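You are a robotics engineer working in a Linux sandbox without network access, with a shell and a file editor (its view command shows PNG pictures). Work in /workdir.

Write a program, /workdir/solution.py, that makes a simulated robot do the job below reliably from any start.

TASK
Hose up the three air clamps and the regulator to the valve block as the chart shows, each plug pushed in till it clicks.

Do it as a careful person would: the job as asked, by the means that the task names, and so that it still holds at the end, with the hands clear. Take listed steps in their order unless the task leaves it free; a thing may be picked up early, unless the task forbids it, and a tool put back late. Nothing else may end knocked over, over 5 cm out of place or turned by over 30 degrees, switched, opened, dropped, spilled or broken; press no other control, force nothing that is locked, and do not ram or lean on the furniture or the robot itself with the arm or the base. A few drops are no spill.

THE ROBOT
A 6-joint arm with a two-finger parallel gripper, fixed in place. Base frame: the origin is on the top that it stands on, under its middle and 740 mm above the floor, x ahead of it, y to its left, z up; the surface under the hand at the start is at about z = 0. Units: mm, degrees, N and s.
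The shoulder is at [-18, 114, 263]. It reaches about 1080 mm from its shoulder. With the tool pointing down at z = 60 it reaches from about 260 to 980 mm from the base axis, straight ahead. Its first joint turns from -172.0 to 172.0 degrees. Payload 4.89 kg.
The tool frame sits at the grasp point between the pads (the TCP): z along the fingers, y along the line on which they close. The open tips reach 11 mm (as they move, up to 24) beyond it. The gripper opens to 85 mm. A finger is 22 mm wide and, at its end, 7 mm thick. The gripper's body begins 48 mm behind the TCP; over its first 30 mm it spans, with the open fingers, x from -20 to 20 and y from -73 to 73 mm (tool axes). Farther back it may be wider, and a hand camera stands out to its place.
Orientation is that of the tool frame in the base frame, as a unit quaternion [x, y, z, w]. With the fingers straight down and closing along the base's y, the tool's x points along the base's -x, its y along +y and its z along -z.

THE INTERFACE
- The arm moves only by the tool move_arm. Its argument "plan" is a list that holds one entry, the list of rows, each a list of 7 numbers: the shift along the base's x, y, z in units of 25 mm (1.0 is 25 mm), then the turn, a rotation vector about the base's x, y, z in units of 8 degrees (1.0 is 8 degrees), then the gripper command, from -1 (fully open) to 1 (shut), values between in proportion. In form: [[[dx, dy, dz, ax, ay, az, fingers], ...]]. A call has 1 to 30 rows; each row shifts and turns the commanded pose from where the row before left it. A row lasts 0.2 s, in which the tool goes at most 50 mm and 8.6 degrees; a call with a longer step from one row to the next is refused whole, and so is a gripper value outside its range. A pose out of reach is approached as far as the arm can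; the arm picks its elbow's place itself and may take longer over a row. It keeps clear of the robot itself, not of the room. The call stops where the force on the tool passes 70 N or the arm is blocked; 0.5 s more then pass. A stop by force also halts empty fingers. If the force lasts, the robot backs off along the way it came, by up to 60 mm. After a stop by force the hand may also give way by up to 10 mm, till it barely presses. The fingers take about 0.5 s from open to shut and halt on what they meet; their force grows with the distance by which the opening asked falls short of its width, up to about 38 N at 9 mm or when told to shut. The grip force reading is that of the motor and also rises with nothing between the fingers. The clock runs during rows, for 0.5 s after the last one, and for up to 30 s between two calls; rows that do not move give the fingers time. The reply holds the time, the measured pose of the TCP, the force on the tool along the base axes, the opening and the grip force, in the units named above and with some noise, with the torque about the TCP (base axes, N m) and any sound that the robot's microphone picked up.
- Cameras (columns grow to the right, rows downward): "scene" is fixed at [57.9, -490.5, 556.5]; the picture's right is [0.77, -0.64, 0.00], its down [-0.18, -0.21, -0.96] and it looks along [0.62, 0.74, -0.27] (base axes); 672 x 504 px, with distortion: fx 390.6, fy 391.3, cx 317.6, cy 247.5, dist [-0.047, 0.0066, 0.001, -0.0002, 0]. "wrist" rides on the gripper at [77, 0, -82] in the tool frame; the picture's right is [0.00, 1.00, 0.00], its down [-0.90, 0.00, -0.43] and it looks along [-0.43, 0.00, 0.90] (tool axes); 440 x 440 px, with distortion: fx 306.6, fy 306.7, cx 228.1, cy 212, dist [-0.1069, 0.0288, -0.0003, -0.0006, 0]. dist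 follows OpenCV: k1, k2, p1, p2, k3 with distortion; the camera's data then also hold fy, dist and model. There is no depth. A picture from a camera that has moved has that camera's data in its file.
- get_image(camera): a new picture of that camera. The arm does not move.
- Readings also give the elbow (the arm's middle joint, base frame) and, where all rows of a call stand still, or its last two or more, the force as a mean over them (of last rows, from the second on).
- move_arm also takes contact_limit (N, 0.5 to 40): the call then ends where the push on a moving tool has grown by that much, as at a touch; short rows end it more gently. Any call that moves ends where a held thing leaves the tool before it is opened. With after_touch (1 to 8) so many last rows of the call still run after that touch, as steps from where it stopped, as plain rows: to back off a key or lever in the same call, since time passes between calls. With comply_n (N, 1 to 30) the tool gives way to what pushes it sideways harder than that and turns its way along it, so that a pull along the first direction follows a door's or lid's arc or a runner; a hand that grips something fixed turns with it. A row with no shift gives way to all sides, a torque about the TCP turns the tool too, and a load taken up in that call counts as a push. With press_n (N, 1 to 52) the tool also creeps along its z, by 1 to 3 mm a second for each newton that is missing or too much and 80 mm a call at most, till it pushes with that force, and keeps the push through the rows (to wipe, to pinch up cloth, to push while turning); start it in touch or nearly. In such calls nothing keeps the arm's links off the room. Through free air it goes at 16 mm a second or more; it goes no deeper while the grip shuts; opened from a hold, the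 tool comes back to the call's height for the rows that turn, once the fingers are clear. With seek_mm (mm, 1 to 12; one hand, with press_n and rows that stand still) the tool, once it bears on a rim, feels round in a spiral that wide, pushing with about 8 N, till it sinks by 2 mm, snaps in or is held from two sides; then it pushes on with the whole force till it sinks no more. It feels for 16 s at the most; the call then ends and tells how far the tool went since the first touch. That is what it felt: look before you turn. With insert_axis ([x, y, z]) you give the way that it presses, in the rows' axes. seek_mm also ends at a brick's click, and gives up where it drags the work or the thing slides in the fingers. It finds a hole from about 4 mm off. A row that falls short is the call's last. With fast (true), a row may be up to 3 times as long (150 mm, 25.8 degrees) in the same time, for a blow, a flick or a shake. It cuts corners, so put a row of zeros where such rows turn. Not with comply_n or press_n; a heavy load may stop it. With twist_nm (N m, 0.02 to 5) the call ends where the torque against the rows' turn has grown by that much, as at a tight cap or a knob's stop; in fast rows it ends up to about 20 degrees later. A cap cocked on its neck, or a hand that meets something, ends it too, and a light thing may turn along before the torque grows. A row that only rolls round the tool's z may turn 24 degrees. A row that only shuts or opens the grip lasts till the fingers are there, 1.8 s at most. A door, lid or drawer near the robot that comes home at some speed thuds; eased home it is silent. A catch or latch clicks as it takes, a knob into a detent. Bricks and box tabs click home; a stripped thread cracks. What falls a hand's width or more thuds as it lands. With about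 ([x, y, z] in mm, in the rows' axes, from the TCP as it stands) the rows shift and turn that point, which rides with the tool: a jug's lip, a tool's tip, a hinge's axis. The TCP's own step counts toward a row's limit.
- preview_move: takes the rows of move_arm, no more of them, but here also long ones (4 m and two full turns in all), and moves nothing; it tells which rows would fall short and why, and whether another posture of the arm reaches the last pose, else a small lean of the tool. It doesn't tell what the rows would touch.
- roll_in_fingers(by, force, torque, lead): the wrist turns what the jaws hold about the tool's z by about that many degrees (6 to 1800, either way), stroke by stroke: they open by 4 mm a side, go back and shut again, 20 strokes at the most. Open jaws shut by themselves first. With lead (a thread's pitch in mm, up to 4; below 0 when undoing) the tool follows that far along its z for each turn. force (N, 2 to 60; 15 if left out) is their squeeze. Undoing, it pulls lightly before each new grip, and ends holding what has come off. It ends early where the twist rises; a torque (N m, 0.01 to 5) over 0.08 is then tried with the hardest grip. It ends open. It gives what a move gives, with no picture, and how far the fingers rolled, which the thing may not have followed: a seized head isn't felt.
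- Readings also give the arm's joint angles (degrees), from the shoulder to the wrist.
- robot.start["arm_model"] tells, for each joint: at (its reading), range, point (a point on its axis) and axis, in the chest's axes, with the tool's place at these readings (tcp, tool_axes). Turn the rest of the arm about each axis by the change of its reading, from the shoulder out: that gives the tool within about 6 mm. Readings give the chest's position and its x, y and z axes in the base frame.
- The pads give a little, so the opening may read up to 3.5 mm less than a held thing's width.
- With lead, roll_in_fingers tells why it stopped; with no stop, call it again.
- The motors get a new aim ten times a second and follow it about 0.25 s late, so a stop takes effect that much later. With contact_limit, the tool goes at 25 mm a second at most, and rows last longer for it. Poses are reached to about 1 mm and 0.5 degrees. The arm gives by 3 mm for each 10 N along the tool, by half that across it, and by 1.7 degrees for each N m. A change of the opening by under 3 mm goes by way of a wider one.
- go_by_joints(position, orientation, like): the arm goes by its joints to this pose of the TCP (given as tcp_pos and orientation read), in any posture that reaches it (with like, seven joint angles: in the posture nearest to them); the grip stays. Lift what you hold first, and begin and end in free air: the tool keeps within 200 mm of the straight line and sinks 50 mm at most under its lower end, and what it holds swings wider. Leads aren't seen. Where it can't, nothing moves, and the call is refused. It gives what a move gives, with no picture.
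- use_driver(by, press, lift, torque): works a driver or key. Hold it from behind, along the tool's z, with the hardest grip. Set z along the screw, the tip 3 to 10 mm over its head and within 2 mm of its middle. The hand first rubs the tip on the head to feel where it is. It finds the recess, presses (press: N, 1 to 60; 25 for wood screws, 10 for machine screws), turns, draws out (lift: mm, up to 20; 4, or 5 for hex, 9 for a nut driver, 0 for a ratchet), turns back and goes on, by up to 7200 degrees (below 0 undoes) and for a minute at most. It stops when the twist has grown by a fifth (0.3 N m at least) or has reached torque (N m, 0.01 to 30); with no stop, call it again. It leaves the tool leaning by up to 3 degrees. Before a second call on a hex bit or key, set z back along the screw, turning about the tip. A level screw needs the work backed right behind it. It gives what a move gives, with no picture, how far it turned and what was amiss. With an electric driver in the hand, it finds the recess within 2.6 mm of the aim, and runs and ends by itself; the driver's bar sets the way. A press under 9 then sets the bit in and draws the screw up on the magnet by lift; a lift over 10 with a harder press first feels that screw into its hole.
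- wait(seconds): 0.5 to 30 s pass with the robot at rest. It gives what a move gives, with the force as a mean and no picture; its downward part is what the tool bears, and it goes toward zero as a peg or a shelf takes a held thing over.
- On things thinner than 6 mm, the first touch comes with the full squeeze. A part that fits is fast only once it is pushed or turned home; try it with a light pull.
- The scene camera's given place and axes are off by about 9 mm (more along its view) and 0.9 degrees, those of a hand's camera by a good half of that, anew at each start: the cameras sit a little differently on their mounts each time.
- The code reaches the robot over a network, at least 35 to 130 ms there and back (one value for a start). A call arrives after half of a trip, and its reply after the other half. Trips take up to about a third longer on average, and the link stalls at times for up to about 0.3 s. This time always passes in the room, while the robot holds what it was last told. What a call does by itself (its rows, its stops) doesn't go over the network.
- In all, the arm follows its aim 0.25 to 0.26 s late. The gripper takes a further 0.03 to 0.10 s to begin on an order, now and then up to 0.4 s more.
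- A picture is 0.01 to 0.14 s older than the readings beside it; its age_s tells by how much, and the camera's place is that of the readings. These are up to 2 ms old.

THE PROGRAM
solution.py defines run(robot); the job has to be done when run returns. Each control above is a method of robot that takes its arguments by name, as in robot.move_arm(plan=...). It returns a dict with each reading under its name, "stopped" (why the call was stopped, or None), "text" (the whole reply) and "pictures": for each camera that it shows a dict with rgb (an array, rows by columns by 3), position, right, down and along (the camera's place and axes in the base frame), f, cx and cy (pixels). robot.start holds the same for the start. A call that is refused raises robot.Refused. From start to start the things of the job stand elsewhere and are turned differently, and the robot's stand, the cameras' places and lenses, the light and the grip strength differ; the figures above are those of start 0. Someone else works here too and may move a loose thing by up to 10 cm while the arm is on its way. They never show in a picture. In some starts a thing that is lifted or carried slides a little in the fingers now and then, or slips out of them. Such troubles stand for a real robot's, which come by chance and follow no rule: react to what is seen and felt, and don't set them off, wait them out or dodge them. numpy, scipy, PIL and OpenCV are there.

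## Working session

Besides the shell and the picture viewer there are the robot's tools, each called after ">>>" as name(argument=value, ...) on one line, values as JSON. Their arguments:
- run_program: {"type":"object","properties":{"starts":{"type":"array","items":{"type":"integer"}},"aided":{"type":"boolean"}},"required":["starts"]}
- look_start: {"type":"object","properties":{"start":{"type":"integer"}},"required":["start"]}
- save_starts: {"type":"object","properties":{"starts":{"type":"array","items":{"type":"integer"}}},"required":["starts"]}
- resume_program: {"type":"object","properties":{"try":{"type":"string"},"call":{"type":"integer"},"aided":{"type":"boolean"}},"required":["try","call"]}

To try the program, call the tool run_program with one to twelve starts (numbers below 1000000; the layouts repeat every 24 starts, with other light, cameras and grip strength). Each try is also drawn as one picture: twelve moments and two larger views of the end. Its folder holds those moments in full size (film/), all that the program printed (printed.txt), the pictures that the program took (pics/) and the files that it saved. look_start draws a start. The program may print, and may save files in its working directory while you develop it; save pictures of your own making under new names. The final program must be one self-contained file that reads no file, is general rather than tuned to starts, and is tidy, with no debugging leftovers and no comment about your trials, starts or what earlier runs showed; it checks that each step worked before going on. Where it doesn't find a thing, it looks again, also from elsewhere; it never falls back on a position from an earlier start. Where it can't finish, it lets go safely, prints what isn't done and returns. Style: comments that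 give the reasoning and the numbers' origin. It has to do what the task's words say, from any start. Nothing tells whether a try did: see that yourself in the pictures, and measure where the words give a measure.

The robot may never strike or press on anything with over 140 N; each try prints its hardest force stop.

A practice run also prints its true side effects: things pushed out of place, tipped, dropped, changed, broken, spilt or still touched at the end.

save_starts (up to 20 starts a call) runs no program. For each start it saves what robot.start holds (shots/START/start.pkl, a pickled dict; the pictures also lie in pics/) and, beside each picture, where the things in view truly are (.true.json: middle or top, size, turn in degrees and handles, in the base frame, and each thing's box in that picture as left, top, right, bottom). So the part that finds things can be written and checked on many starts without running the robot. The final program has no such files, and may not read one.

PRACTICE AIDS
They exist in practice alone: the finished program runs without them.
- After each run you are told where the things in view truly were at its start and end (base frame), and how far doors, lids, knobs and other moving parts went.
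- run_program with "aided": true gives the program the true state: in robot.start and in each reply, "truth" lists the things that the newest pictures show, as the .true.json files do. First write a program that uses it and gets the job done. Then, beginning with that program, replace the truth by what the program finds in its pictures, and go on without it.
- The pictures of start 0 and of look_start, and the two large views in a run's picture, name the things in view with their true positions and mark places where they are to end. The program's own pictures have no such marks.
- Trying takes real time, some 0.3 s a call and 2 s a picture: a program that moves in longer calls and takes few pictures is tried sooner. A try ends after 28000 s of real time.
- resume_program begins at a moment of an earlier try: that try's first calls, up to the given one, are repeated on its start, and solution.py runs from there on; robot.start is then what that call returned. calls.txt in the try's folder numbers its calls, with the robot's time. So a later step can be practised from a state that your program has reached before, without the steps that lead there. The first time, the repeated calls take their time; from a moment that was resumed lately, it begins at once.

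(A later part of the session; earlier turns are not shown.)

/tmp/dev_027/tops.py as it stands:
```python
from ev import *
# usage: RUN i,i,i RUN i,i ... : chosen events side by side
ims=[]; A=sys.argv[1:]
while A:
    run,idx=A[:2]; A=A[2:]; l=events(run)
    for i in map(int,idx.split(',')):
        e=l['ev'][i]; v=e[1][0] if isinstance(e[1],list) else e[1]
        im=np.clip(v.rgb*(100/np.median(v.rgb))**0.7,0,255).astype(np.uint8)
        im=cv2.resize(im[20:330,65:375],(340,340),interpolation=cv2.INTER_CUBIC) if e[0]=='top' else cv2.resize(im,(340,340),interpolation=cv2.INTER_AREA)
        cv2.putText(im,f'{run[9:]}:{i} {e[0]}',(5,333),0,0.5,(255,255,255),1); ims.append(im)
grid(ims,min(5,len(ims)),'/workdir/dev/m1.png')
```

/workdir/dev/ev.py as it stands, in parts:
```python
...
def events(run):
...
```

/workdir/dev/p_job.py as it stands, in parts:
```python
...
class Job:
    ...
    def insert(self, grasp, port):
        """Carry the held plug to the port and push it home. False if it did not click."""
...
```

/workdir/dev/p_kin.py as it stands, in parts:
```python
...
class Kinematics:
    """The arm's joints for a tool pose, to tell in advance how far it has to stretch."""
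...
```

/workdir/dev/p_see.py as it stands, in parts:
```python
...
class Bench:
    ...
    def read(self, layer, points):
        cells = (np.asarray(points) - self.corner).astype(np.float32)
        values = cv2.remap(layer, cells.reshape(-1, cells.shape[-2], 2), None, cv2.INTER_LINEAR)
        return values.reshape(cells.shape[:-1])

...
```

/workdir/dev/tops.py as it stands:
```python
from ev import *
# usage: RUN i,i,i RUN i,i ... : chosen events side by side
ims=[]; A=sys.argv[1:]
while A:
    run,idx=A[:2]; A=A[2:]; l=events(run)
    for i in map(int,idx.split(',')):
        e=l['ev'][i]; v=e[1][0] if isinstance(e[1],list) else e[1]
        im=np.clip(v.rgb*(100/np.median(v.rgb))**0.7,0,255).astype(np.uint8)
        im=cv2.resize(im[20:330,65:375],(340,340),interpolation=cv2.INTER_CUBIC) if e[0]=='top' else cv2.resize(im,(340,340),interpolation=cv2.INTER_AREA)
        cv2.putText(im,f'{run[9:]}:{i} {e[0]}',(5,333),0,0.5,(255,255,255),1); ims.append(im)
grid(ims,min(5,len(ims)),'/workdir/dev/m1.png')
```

```bash
cd /workdir/dev; python3 brief.py 032_start281 | cut -c1-260 | head -60; tail -22 ../runs/032_start281/out.txt | cut -c1-200
```

```text
== 032_start281

#0 s421 hose [y(461,-108,-64), y(438,-82,-37)]X1 2 swing -50 -5 0.0 9.2 0.8 pick y(438,-82,-37) [tube a-165 l10 y-3 r0.0 o26 z1 e[2. 9.] x[0. 0.] c7.1] h2.4 f2 w4.8 move; 
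#1 s353 hose [y(462,-96,-17), y(440,-97,5)]X1 3; 
#2 s320 hose [b(370,-182,39), b(397,-161,44)] 2; 
#3 s-187 hose [r(-256,-72,0), r(-209,-70,2)] 1; 
#4 s-86 hose [b(-116,-151,8), b(-70,-144,8)] 2; 
#5 s16 hose [y(-2,-96,-7), y(45,-101,-8)] 4; #6 1A b(112,-60,0); 
#9 s146 mate (b(152,-51,-32), 66, 6) 140; 
#10 s218 hose [y(294,-156,40), y(279,-172,62)]X1 3 wedge 12.9 f6 wedge 7.4 f5 pick y(278,-172,61) [body! a-6 l45 o23 c9.6] h7.6 f1 w15.6 move lay [ 351. -116.] 18 2.9 stopped [ 319. -147. 19.] [-1. -0. -1.]; 
#12 s344 hose [y(326,-136,28), y(310,-151,53)]X1 3 wedge 7.3 f6 wedge 6.8 f4 pick y(308,-152,53) [body! a-8 l35 o23 c9.5] h7.1 f1 w16.4 move lay [326. -55.] 17 3.3; 
#14 s401 hose [y(328,-54,22,z19)] 2; 
#15 s381 hose [y(328,-54,22,z19)] 2 pick y(326,-56,22,z14) [body a-5 l45 y-10 r0 o35 z7 c4.7] h4.8 f0 w17.7 move lay [ 136. -166.] 43 2.6; 
#17 s328 hose [y(414,-152,-52), y(399,-139,-32)]X1 3 wedge 7.5 f3 wedge 7.3 f4 pick y(397,-140,-32) [body! a-6 l45 o23 c10.5] h7.6 f1 w16.1 move lay [ 439. -195.] -33 3.2; #19 ORANGE OPEN y(459,-219,-63); 
#22 s146 mate (b(152,-51,-32), 39, 6) 113 pick b(152,-52,-32) [body a-6 l45 o30 c0.0] h0.3 f3 w17.3 ORANGE CLOSE r0 False| True; 
#26 s211 mate (y(390,-26,-37), 17, 6) (y(131,-199,92), 38, 14) (y(137,-182,58|0.71), 37, 15) 91 pick y(388,-28,-35) [body a-5 l45 y20 r0 o39 c2.8] h0.8 f2 w15.5 1B r0 False| True; 
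#30 s320 hose [b(150,-43,28), b(138,-63,58)]X1 1; 
#31 s260 hose [b(151,-43,26), b(138,-63,58)]X0 2 legs 57.0 56.0 options [body! a8 l45 o23 z7 c21.2] None no swing None wedge 5.2 f4 wedge 0.9 f2 pick b(152,-46,29) [body! a8 l45 o23 z7 c21.2] h1.4 f2 w17.5 move lay [ 263. -163.] 7 23.2 stopped [ 210. -102. 27.
#33 s226 hose [b(202,-92,0), b(163,-85,50)]X0 2 legs 59.0 59.0 options [body a8 l45 y-10 r0 o35 z7 c16.1] [tube a-185 l35 y75 r0.0 o26 e[-1. -4.] x[0. 0.] c16.0] swing 35 10 100.0 22.7 9.8 pick b(202,-92,0) [tube a-185 l35 y75 r0.0 o26 e[-1. -4.] x[0. 0.] c8.6
#36 s240 hose [b(167,-132,41), b(205,-110,36,z19)] 2 legs 17.0 54.0 options [body a8 l45 o30 e[ -1. -11.] x[ -1. -15.] c17.0] [tube a-76 l10 y-5 r0.0 o24 z5 e[-6. -5.] x[0. 0.] c15.3] swing 37 25 30.0 12.8 7.2 pick b(167,-132,41) [tube a-164 l10 y1 r0.0 o26 z4
#38 s193 hose [b(178,-144,18|0.80)] 2; 
#39 s299 hose [b(224,-121,-53|0.68), b(176,-144,19|0.82)]X1 1 legs 59.0 59.0 options [body a8 l45 y10 r0 o34 z7 e[-15. -14.] x[-23. -18.] c18.4] [tube a-217 l35 y-16 r0.0 o26 e[ 21. -11.] x[0. 0.] c16.9] swing 1 30 30.0 8.5 4.7 pick b(224,-121,-53|0.68) [tube 
#42 s202 hose [b(176,-144,29|0.79)] 2 options [body a-3 l10 y10 r0 o35 z7 e[-13. -10.] x[-21. -18.] c17.9] [tube a-63 l10 y-5 r0.0 o26 z22 c15.3] pick b(176,-144,29|0.79) [tube a-63 l10 y-5 r0.0 o26 z22 c15.3] h21.0 f1 w0.0 MISS move; 
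#45 s182 hose [b(170,-144,38)] 2; 
#46 s222 hose [b(171,-145,43|0.82)] 2 options [body a-10 l10 o29 z7 e[ 3. -3.] c15.2] [tube a-65 l35 y-2 r0.0 o26 z14 e[-9. -8.] x[0. 0.] c17.9] pick b(170,-146,44) [body a-10 l10 o29 z7 e[ 3. -3.] c15.2] h7.3 f1 w15.0 move lay [411. -81.] -14 5.8 stopped [ 19
#49 s202 hose [b(205,-77,-2)] 2 pick b(205,-79,-2) [body a-6 l45 o30 c0.0] h1.4 f1 w17.1 carry stopped row 1: the held thing left the tool; the commande [204. -84. 68.]; #52 3A b(204,-62,-11); 
#55 s290 mate (b(284,-97,-62|0.70), 13, 13) 80 wedge 5.9 f3 wedge 3.5 f5 pick b(284,-97,-58,z14|0.79) [body! a-6 l45 o23 z7 e[23. 0.] c8.6] h5.6 f3 w0.0 MISS move; 
#58 s230 mate (b(288,-85,-53|0.70), 34, 14) 100 pick b(288,-86,-54,z14) [body a-5 l45 y10 r0 o35 z7 e[ 3. -14.] c4.5] h11.5 f3 w0.0 MISS move; 
#61 s350 mate (b(292,-78,-51|0.80), 13, 13) 80 pick b(292,-79,-50|0.83) [body a-5 l45 y-10 r0 o35 e[ 6. -10.] x[ 6. -14.] c7.3] h13.2 f4 w35.4 MISS move; 
#64 s290 mate (b(291,-82,-57|0.79), 14, 14) 80 pick b(292,-83,-56) [body a-6 l45 o30 z7 e[ 7. -10.] c9.6] h4.5 f7 w0.0 MISS move; 
#67 s230 mate 80; 
#68 s350 mate (b(287,-78,-62|0.72), 12, 12) 80 options [body a-5 l45 y-10 r0 o35 z7 e[ 4. -11.] x[ 4. -15.] c12.6] None pick b(287,-80,-60|0.84) [body a-5 l45 y-10 r0 o35 z7 e[ 4. -11.] x[ 4. -15.] c12.6] h15.2 f5 w0.0 MISS move; 
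#71 s290 mate (b(285,-83,-54|0.71), 12, 12) 80 options [body! a-6 l45 o23 z7 e[ 6. -10.] c13.0] None wedge 15.0 f4 wedge 13.9 f4 pick b(286,-83,-58|0.79) [body! a-6 l45 o23 z7 e[ 6. -10.] c13.0] h15.5 f3 w0.0 MISS move; 
#74 s230 mate 80; 
#75 s350 mate 60; 
#76 s421 hose [y(164,-285,146), y(148,-278,153)] 2; 
#77 s361 hose [y(164,-285,146), y(148,-278,152)] 3; 
#78 s480 hose [y(164,-285,145), y(148,-278,153)] 2; 
#79 s421 hose [y(164,-285,146), y(148,-278,154)] 2; 
#80 s261 hose [y(164,-285,146), y(148,-278,154)] 3 legs 6.0 44.0 options [stem a16 l0 o21 c13.0] [tube a-47 l10 y-359 r0.0 o24 c12.7] swing 149 60 0.0 28.6 10.7 pick y(164,-285,146) [tube a-105 l35 y-357 r0.0 o26 e[2. 3.] x[0. 0.] c9.6] h1.2 f1 w5.0 move; 
#82 s260 hose [y(104,-241,134)] 2; 
#83 s207 hose [y(104,-241,133)] 2 pick y(105,-240,134) [body a-6 l45 o30 c4.0] h0.4 f1 w16.9 move lay [ 256. -193.] 106 31.7; 
#85 s187 hose [y(158,-140,46)] 2; 
#86 s227 hose [y(158,-140,46)] 2 options [body a-5 l45 y10 r0 o35 z7 e[ 3. -2.] c17.9] None pick y(158,-140,44) [body a-5 l45 y10 r0 o35 z7 e[ 3. -2.] c17.9] h3.0 f3 w15.2 move lay [398. -52.] -12 6.0 stopped [ 197. -130. 23.] [-3. -0. -1.] stopped [ 200. -147
#88 s207 hose [y(223,-130,2|0.69), y(183,-122,33|0.73)]X1 2 legs 55.0 56.0 options [body a-5 l45 y10 r0 o35 z7 e[ 2. -9.] x[ -6. -33.] c16.1] None no swing None pick y(184,-122,32|0.80) [body a-5 l45 y10 r0 o35 z7 e[ 2. -9.] x[ -6. -33.] c16.1] h9.0 f5 w5.0 MI
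#91 s108 hose [y(171,-129,-153|0.83)] 2 options None None no grasp y(171,-129,-153|0.83) y(172,-130,-152); 
#93 s342 hose [y(171,-129,-151|0.83)] 2 options [body a-5 l45 y30 r0 o42 z7 e[-12. -13.] x[-24. -5.] c14.1] None pick y(172,-130,-136) [body a-5 l45 y30 r0 o42 z7 e[-12. -13.] x[-24. -5.] c14.1] h14.9 f2 w0.0 MISS move; 
#96 s225 hose [y(221,-126,-2|0.71), y(168,-130,41|0.80)]X1 2 no swing None legs 52.0 52.0 options [body! a-6 l45 o23 z7 e[ 3. -3.] x[ -5. -11.] c19.4] None no swing None wedge 8.2 f3 wedge 3.8 f4 pick y(168,-130,40|0.83) [body! a-6 l45 o23 z7 e[ 3. -3.] x[ -5.
#98 s200 hose [y(184,-122,30|0.84)] 2 wedge 18.9 f5 wedge 16.4 f4 pick y(184,-122,29|0.85) [body! a-6 l45 o23 z7 e[17. 10.] x[25. 10.] c9.2] h17.1 f3 w23.3 MISS move stopped [ 211. -131. 45.] [-1. 3. 0.]; 
#101 s240 hose [y(176,-127,36|0.80)] 2 options [body a-5 l45 y-30 r0 o42 z7 e[ 0. -9.] x[ 0. -13.] c13.7] None pick y(178,-128,-121|0.77) [body a-5 l45 y-30 r0 o42 z7 e[ 0. -9.] x[ 0. -13.] c13.7] h44.5 f13 w0.0 MISS move; 
#104 s220 hose [y(45,-102,-4)] 1; 
#105 s167 hose [y(45,-102,-5)] 1; 
#106 s274 hose [y(45,-102,-4)] 1; 
#107 s16 hose [y(45,-102,-4)] 1; 
#108 s-44 hose [y(45,-102,-4)] 1 options [body! a-6 l45 o23 c11.3] [tube a-47 l35 y-0 r0.0 o26 c10.5] pick y(45,-102,-4) [tube a-47 l35 y-0 r0.0 o26 c10.5] h263.3 f1 w26.3 MISS move; 
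#111 s76 hose [y(45,-103,-5)] 1; 
#112 s16 hose [y(45,-102,-4)] 1 options [body! a-6 l45 o23 z7 c11.4] [tube a-44 l35 y-0 r0.0 o26 z16 c18.0] pick y(44,-102,-4) [body! a-6 l45 o23 z7 c11.4] h256.4 f0 w10.5 MISS move; 
#115 s-144 hose [y(44,-102,-5)] 1 options [body! a-6 l45 o23 c11.3] [tube a-78 l35.0 o26 c13.3] pick y(44,-102,-5) [body! a-6 l45 o23 c11.3] h253.1 f1 w10.4 MISS move; 
#118 s176 hose [y(44,-102,-5)] 1 pick y(44,-103,-5) [body a4 l25 y20 r0 o39 c9.8] h241.6 f0 w38.3 MISS move hooked [181. -60. 247.] [ 1. -0. -0.] None hooked [202. -13. 275.] [-0. -1. -0.] None; 
#123 s16 hose None 0; 
    self.first_end(span, self.inner(span))
    ~~~~~~~~~~~~~~^^^^^^^^^^^^^^^^^^^^^^^^
  File "/workdir/dev/p_job.py", line 629, in first_end
    self.bring(Errand(hose.plugs[0], span, port if halves > 4 else sum(span) - port, hose, halves > 4), survey)
    ~~~~~~~~~~^^^^^^^^^^^^^^^^^^^^^^^^^^^^^^^^^^^^^^^^^^^^^^^^^^^^^^^^^^^^^^^^^^^^^^^^^^^^^^^^^^^^^^^^^^^^^^^^^
  File "/workdir/dev/p_job.py", line 526, in bring
    grasp = self.find_grasp(errand, survey)
  File "/workdir/dev/p_job.py", line 196, in find_grasp
    for each in survey.pinches(plug)]
                ~~~~~~~~~~~~~~^^^^^^
  File "/workdir/dev/p_survey.py", line 160, in pinches
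    height = self.tube_height(plug.colour, course[k - 4:k + 2], 60.0)
  File "/workdir/dev/p_survey.py", line 87, in tube_height
    return heights[ndimage.gaussian_filter1d(agreement, 1.5).argmax()]
                   ~~~~~~~~~~~~~~~~~~~~~~~~~^^^^^^^^^^^^^^^^
    return correlate1d(input, weights, axis, output, mode, cval, 0)
    axis = normalize_axis_index(axis, input.ndim)
    raise AxisError(msg)
numpy.exceptions.AxisError: axis -1 is out of bounds for array of dimension 0
```

```bash
cd /workdir/dev; sed -n '/^#101 /,/^#112 /p' ../runs/032_start281/out.txt | cut -c1-230 | head -30; grep -c STOP ../runs/03[12]*/out.txt | tr '\n' ' ' | sed 's/..\/runs\///g; s/\/out.txt//g'; python3 tops.py 032_start281 0,1,2,9,10,12,14,17,22,26,30,33,36,55,76
```

```text
#101 c972 t1692 survey 240
  hose [y(176,-127,36|0.80)] 2
  options [body a-5 l45 y-30 r0 o42 z7 e[ 0. -9.] x[  0. -13.] c13.7] None
  pick y(178,-128,-121|0.77) [body a-5 l45 y-30 r0 o42 z7 e[ 0. -9.] x[  0. -13.] c13.7] h44.5 f13 w0.0 MISS move
STOP None True [ 602.1 -196.1  290.6] [ 548. -289.  342.] [-28.2, 9.8, 0.0, 128.5, 182.9, 102.1, -175.6]
STOP None True [ 602.1 -196.2  290.4] [ 429. -274.  349.] [-28.2, 9.9, 0.0, 128.5, 182.9, 102.1, -175.4]
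STOP None True [ 603.1 -195.5  291.6] [ 663. -274.  338.] [-28.1, 9.8, 0.0, 128.4, 182.7, 102.2, -175.3]
#104 c990 t1724 survey 220
  hose [y(45,-102,-4|0.89)] 1
STOP None True [ 603.4 -194.8  291.6] [ 494. -289.  342.] [-27.9, 9.8, 0.0, 128.3, 182.6, 102.3, -175.2]
STOP None True [ 602.5 -194.2  291.5] [ 375. -274.  349.] [-27.9, 9.7, 0.0, 128.4, 182.7, 102.3, -175.2]
STOP None True [ 603.2 -193.6  291.5] [ 609. -274.  338.] [-27.8, 9.8, 0.0, 128.4, 182.6, 102.5, -175.1]
#105 c996 t1727 survey 167
  hose [y(45,-102,-5|0.88)] 1
STOP None True [ 603.4 -193.3  292. ] [ 482. -274.  349.] [-28.0, 9.4, 0.0, 128.2, 181.7, 101.9, -175.6]
STOP None True [ 603.8 -192.5  292.2] [ 716. -274.  338.] [-27.9, 9.5, 0.0, 128.1, 181.7, 102.0, -175.5]
#106 c1000 t1730 survey 274
  hose [y(45,-102,-4|0.88)] 1
STOP None True [ 603.5 -191.1  292.2] [ 343. -289.  342.] [-27.7, 9.4, 0.0, 128.2, 181.7, 102.1, -175.4]
STOP None True [ 602.6 -190.7  292.2] [ 224. -274.  349.] [-27.7, 9.3, 0.0, 128.4, 181.7, 102.1, -175.4]
STOP None True [ 602.6 -190.7  292.2] [ 458. -274.  338.] [-27.7, 9.3, 0.0, 128.4, 181.7, 102.1, -175.4]
#107 c1006 t1734 survey 16
  hose [y(45,-102,-4|0.88)] 1
STOP None True [ 602.  -190.1  292.9] [ 283. -289.  342.] [-27.7, 9.1, 0.0, 128.4, 181.6, 102.1, -175.3]
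STOP None True [ 600.9 -189.6  293.1] [ 164. -274.  349.] [-27.9, 8.9, 0.0, 128.7, 181.6, 101.6, -175.1]
STOP None True [ 600.8 -188.   293. ] [ 398. -274.  338.] [-27.7, 8.8, 0.0, 128.8, 181.6, 101.7, -175.0]
#108 c1012 t1737 survey -44
  hose [y(45,-102,-4|0.88)] 1
STOP None True [ 600.7 -188.   292.9] [ 525. -189.  102.] [-27.9, 8.7, 0.0, 128.9, 181.8, 101.2, -175.5]
STOP None True [ 600.6 -186.8  291.8] [ 445. -183.  102.] [-27.7, 8.8, 0.0, 129.0, 182.0, 101.4, -175.4]
031_start216:5 031_start224:2 031_start227:6 031_start228:6 031_start230:2 031_start232:3 031_start233:3 031_start238:6 031_start240:6 031_start251:9 031_start256:2 031_start257:3 032_start264:2 032_start265:4 032_start266:7 032_start267:7 032_start268:10 032_start269:9 032_start275:12 032_start276:9 032_start278:6 032_start279:6 032_start280:8 032_start281:246 
```

View /workdir/dev/m1.png

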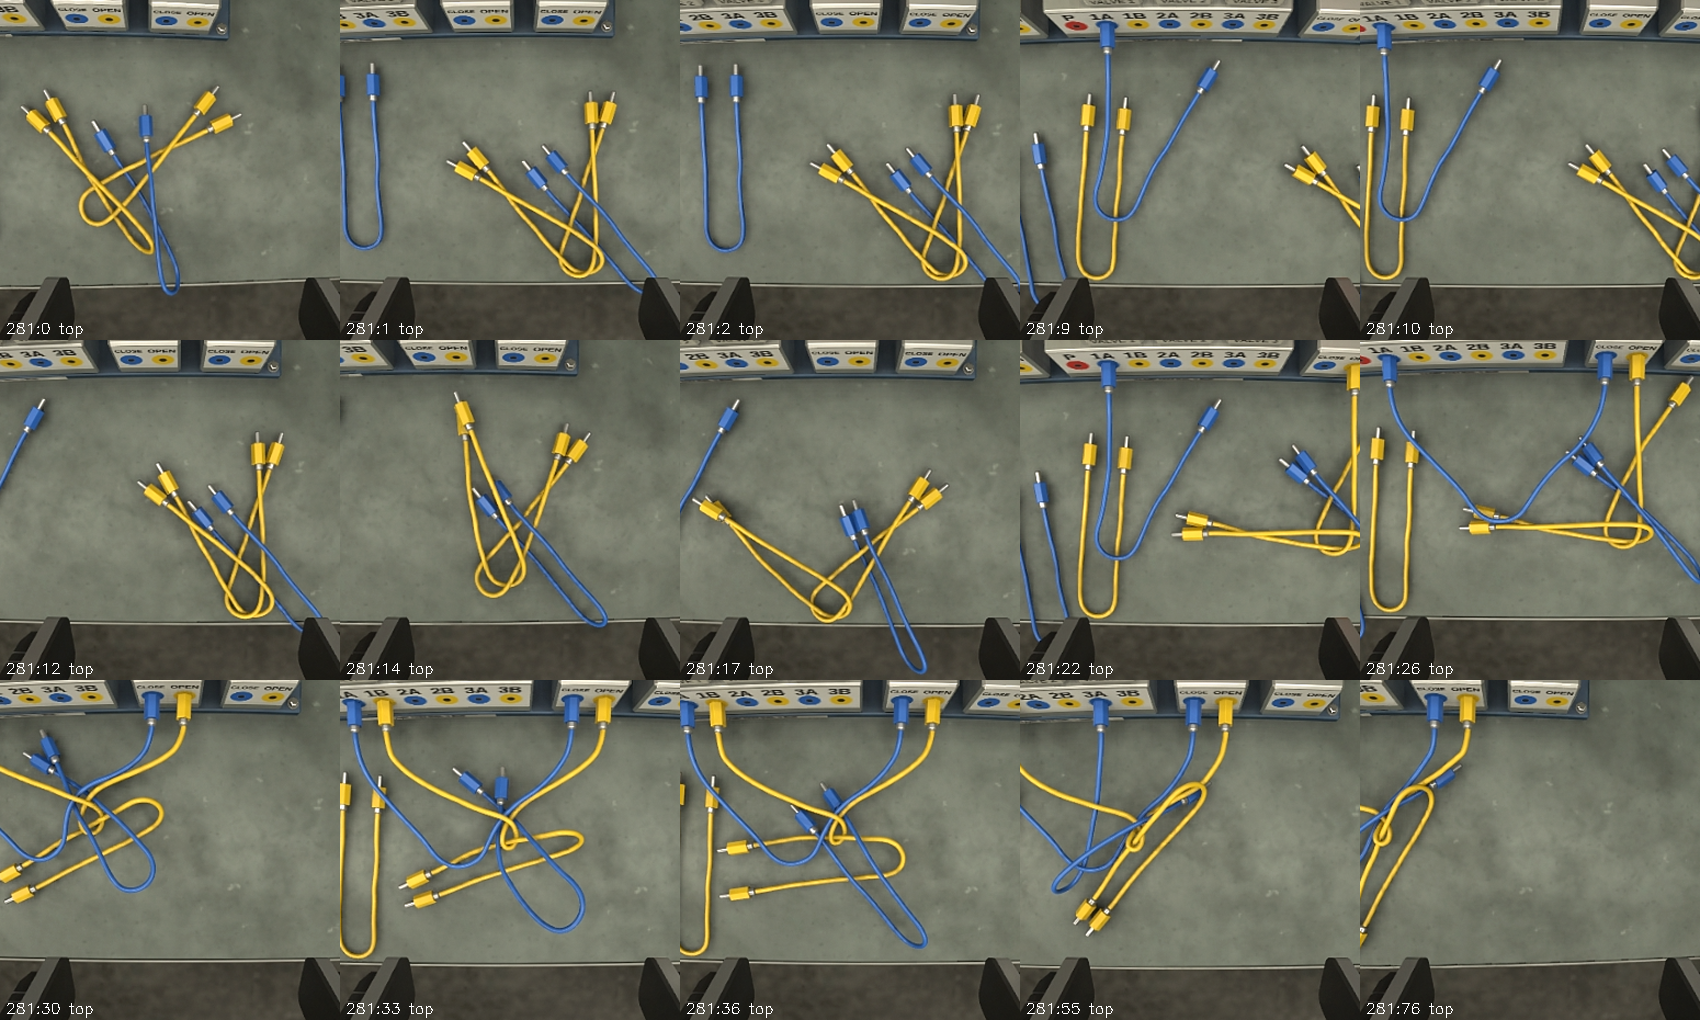

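```bash
cd /workdir/dev; cat > t_unx.py <<'E'
import re,glob
for f in sorted(glob.glob('/workdir/runs/02[6-9]*/out.txt')+glob.glob('/workdir/runs/03*/out.txt')):
    B=re.split(r'\n(?=#)',open(f).read())
    for b,c in zip(B,B[1:]):
        m=re.search(r'hose \[.*\]X\d',b); p=re.search(r'pick \S+ \[(body!?)(.*?)\] h(\S+) f\S+ w\S+  move\n  lay',b); n=re.search(r'hose \[(.*)\](X\d)?',c)
        if m and p and n:
            print(f[14:27],b.split()[0],p.group(1),'z' in p.group(2),p.group(3),'stopped' in b,'-> X' if n.group(2) else '-> 1' if n.group(1).count('(')==1 else '-> ok')
E
python3 t_unx.py | awk '{k=($5>4?"high":"low")" "$4" "$8; c[k]++} END{for(k in c) print k,c[k]}' | sort; python3 - <<'E'
import sys; sys.path.insert(0,'/workdir/dev')
from ev import *
l=events('032_start281'); K=Kinematics(l['start']); print(((K.points-K.tcp)@K.tool).round(), (K.axes@K.tool).round(2))
E
```

```text
high False 1 4
high False X 3
high False ok 5
high True 1 1
high True X 3
high True ok 1
low False 1 1
low False X 9
low False ok 46
low True X 1
[[ 331.  405.   56.]
 [ 206.  462.   56.]
 [ 311.  377. -367.]
 [ 157.   39. -242.]
 [  41.   91. -242.]
 [   0.   -0. -142.]] [[-0.  -0.  -1. ]
 [-0.9  0.4  0. ]
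 [-0.9  0.4  0. ]
 [ 0.9 -0.4 -0. ]
 [ 0.4  0.9 -0. ]
 [ 0.   0.   1. ]]
```

View /workdir/runs/032_start278/film.png

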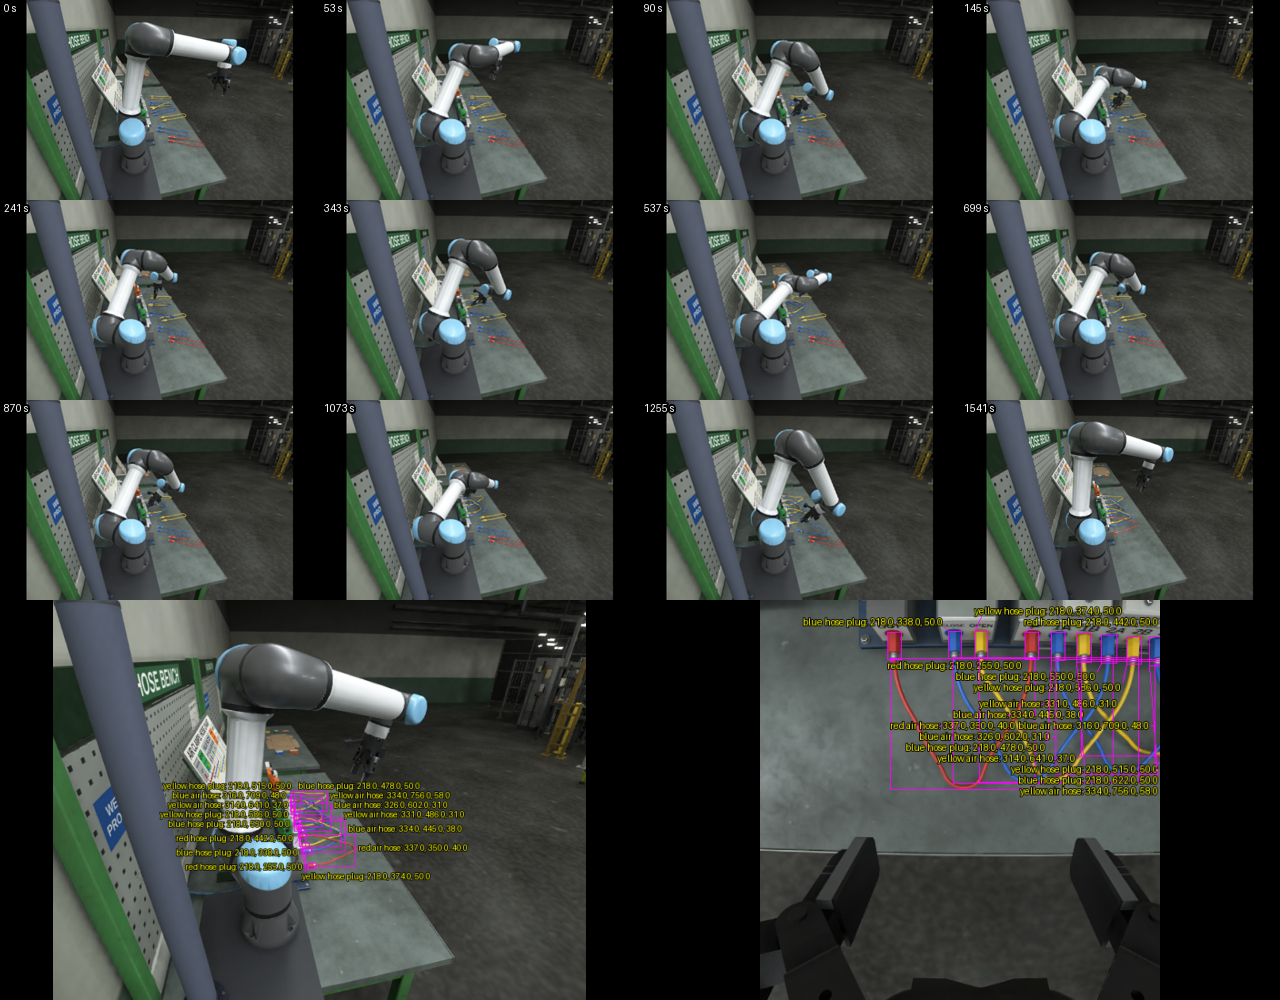

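```bash
cd /workdir/runs; grep -h -A1 STOP 032_start275/out.txt 032_start269/out.txt | grep -v '^--' | cut -c1-150 | head -40; cat /workdir/dev/resume.py
```

```text
STOP None True [ 147.9 -288.   337.3] [ 140. -289.  341.] [-106.8, -19.8, 0.0, 119.5, 78.8, 82.1, -20.2]
#2 c34 t42 survey -187
STOP None True [ 141.  -304.9  315.4] [ 127. -289.  341.] [-105.9, -16.7, 0.0, 120.7, 84.2, 83.4, -22.0]
#3 c52 t77 survey -200
STOP None True [514.6 -86.5  67.7] [514. -95.  68.] [-44.2, 30.7, 0.0, 117.2, 112.6, 60.0, 35.7]
  1B r0 seen [ 0.5 -1. ] 0 s0.99 f0.6 | [ 0.9 16.4  0.3] True
STOP None True [621.9 -84.8  66.8] [622. -94.  67.] [-36.9, 38.9, 0.0, 101.7, 110.3, 55.9, 43.7]
  3A r0 seen [-0.5 -1. ] 0 s0.98 f0.2 | [ 0.6 10.7  0.8] False home True
STOP None True [826.8 -90.7  68.3] [827. -99.  69.] [-28.3, 59.9, 0.0, 59.8, 94.4, 51.7, 52.9]
  WHITE CLOSE r0 seen [0.8 4. ] -3 s0.95 f0.5 | [ 0.1 17.1  0.5] True
STOP None True [ 657.  -106.3   68.4] [ 659. -114.   70.] [-36.6, 42.7, 0.0, 93.7, 105.9, 55.7, 43.6]
  3B r0 seen [0.2 7. ] -5 s0.95 f0.5 | [1.4 3.  1.1] False | [ 0.3 19.9  0.7] True
STOP None True [ 862.5 -107.1   67.7] [ 863. -116.   68.] [-28.1, 66.2, 0.0, 46.6, 87.3, 51.7, 52.6]
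  WHITE OPEN r0 seen [0. 7.] -4 s0.95 f0.3 | [ 0.4  2.  -0.2] False | [-0.2 18.7  2. ] True
STOP None True [ 129.3 -260.1  333.1] [  93. -289.  341.] [-106.8, -19.4, 0.0, 119.6, 74.3, 88.2, -22.0]
#53 c583 t1026 survey -234
STOP None True [550.6 -98.3  66.2] [ 552. -107.   67.] [-42.5, 34.2, 0.0, 110.8, 110.4, 58.9, 37.4]
  2A r0 seen [ 2.2 -1.8] -1 s0.94 f0.2 | [ 2.6 -0.4 -0.8] False | [ 0.5 16.   0.6] True
STOP None True [ 327.9 -172.7  105.1] [ 328. -165.  102.] [-56.7, 21.2, 0.0, 121.5, 97.9, 91.2, -1.0]
  pick b(-94,-64,47|1.00) [body a-6 l45 y0 r0 o30 e[0. 0.] c0.0] h35.9 f8 w30.2 MISS move
STOP None True [ 143.4 -277.1  336.2] [ 140. -289.  341.] [-107.2, -20.5, 0.0, 119.9, 77.3, 83.4, -20.6]
#63 c674 t1192 survey -187
STOP None True [373.1 -84.9  69.3] [373. -94.  69.] [-58.5, 19.7, 0.0, 136.0, 115.6, 68.5, 23.8]
  reseat 2 1.5 True ['snap', 'snap'] 15
STOP None True [251.9 764.8  71.3] [260. 764.  72.] [55.5, 65.5, 0.0, 46.7, 82.5, 54.4, 45.9]
  ORANGE OPEN r0 seen [ 0.  -0.8] 3 s0.97 f0.4 | [-0.1  0.9  4.3] False | [-0.7 17.1  0.8] True
STOP None True [253.2 621.9  68.6] [261. 622.  69.] [48.9, 48.8, 0.0, 80.5, 96.2, 57.6, 39.2]
  3A r0 seen [-1.5  0. ] 0 s0.94 f0.5 | [-0.7  0.3  0.3] False | [-0.  17.6  0.3] True
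STOP None True [244.7 658.4  69. ] [253. 657.  69.] [51.2, 52.0, 0.0, 74.4, 94.4, 56.3, 41.5]
STOP None True [233.9 658.3  70.2] [243. 658.  71.] [53.1, 48.7, 0.0, 79.5, 103.5, 59.6, 46.7]
STOP None True [233.8 658.3  70.2] [242. 658.  71.] [53.1, 48.4, 0.0, 80.0, 104.2, 59.5, 46.9]
  3B r0 seen [-2.5 -2. ] 0 s1.00 f0.3 | [-2.   2.2  1.8] False | [-0.7 17.5  2.8] False home True
STOP None True [252.2 855.3  67.9] [261. 855.  70.] [56.6, 71.7, 0.0, 39.5, 95.4, 43.4, 41.9]
  WHITE OPEN r-20 seen [-2.5 -0.8] -4 s0.97 f0.7 | [-3.2  0.5  3.2] False | [-0.3 16.9  1. ] True
STOP None True [253.5 588.6  70.6] [261. 588.  72.] [47.1, 45.6, 0.0, 86.3, 98.0, 59.0, 37.4]
  2B r0 seen [1. 2.] 2 s0.97 f0.4 | [1.2 1.8 4.5] False | [-0.8 19.5  0.5] True
STOP None True [249.6 373.6  67.7] [258. 372.  68.] [30.8, 29.6, 0.0, 117.3, 106.6, 68.3, 22.8]
  GREEN OPEN r0 seen [-1.5  2. ] 1 s0.94 f0.3 | [-1.5  1.9  1.1] False | [-0.2 18.1  0.9] True
STOP None True [236.  255.7  68.3] [244. 256.  69.] [18.0, 21.6, 0.0, 131.4, 110.0, 77.0, 13.3]
  REGULATOR OUT r0 seen [-2.5  1. ] 0 s0.79 f0.4 | [-0.  17.9  0.3] True
"""Dev only: build a Job in the middle of an earlier try."""
import pickle, glob, types
from p_job import *
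import p_job
class Counting:
    def __init__(self, robot, n=0):
        self._r, self.n = robot, n
        self.start, self.Refused = dict(robot.start), robot.Refused
    def __getattr__(self, name):
        f = getattr(self._r, name)
        def call(**k):
            self.n += 1; p_job.LOG['calls'] = self.n
            return f(**k)
        return call
def job_at(robot, run, plugged=None, call=None, opening=None):
    l = pickle.load(open(glob.glob(f'/workdir/runs/{run}*/log.pkl')[0], 'rb'))
    base = l.get('start') or pickle.load(open(sorted(glob.glob('/workdir/shots/*/start.pkl'))[0], 'rb'))
    for k in ('arm_model', 'chest position'): robot.start[k] = base[k]
    job = Job.__new__(Job)
    job.arm = Arm(robot); job.arm.mount = l['mount']; job.rail = l['rail']
    if opening is not None: job.arm.grip = 1 - 2 * opening / 85
    job.spans = [(0,3),(1,6),(2,7),(4,10),(5,11),(8,12),(9,13)]
    job.floor = 1.0; job.spoilt = []; job.balked = []; job.refused = []; job.laid = []; job.swung = []
    if call is not None:
        st = [s for s in l['states'] if s[0] <= call][-1]; plugged = st[1]; job.floor = st[2]
    job.plugged = set(plugged); job.clicked = set(plugged); job.core = [(4,10),(5,11)]; job.centre = PORT_U[[4,10,5,11]].mean()
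    p_job.LOG.update(rail=job.rail, mount=job.arm.mount, start=dict(base, pictures=None))
    return job
```

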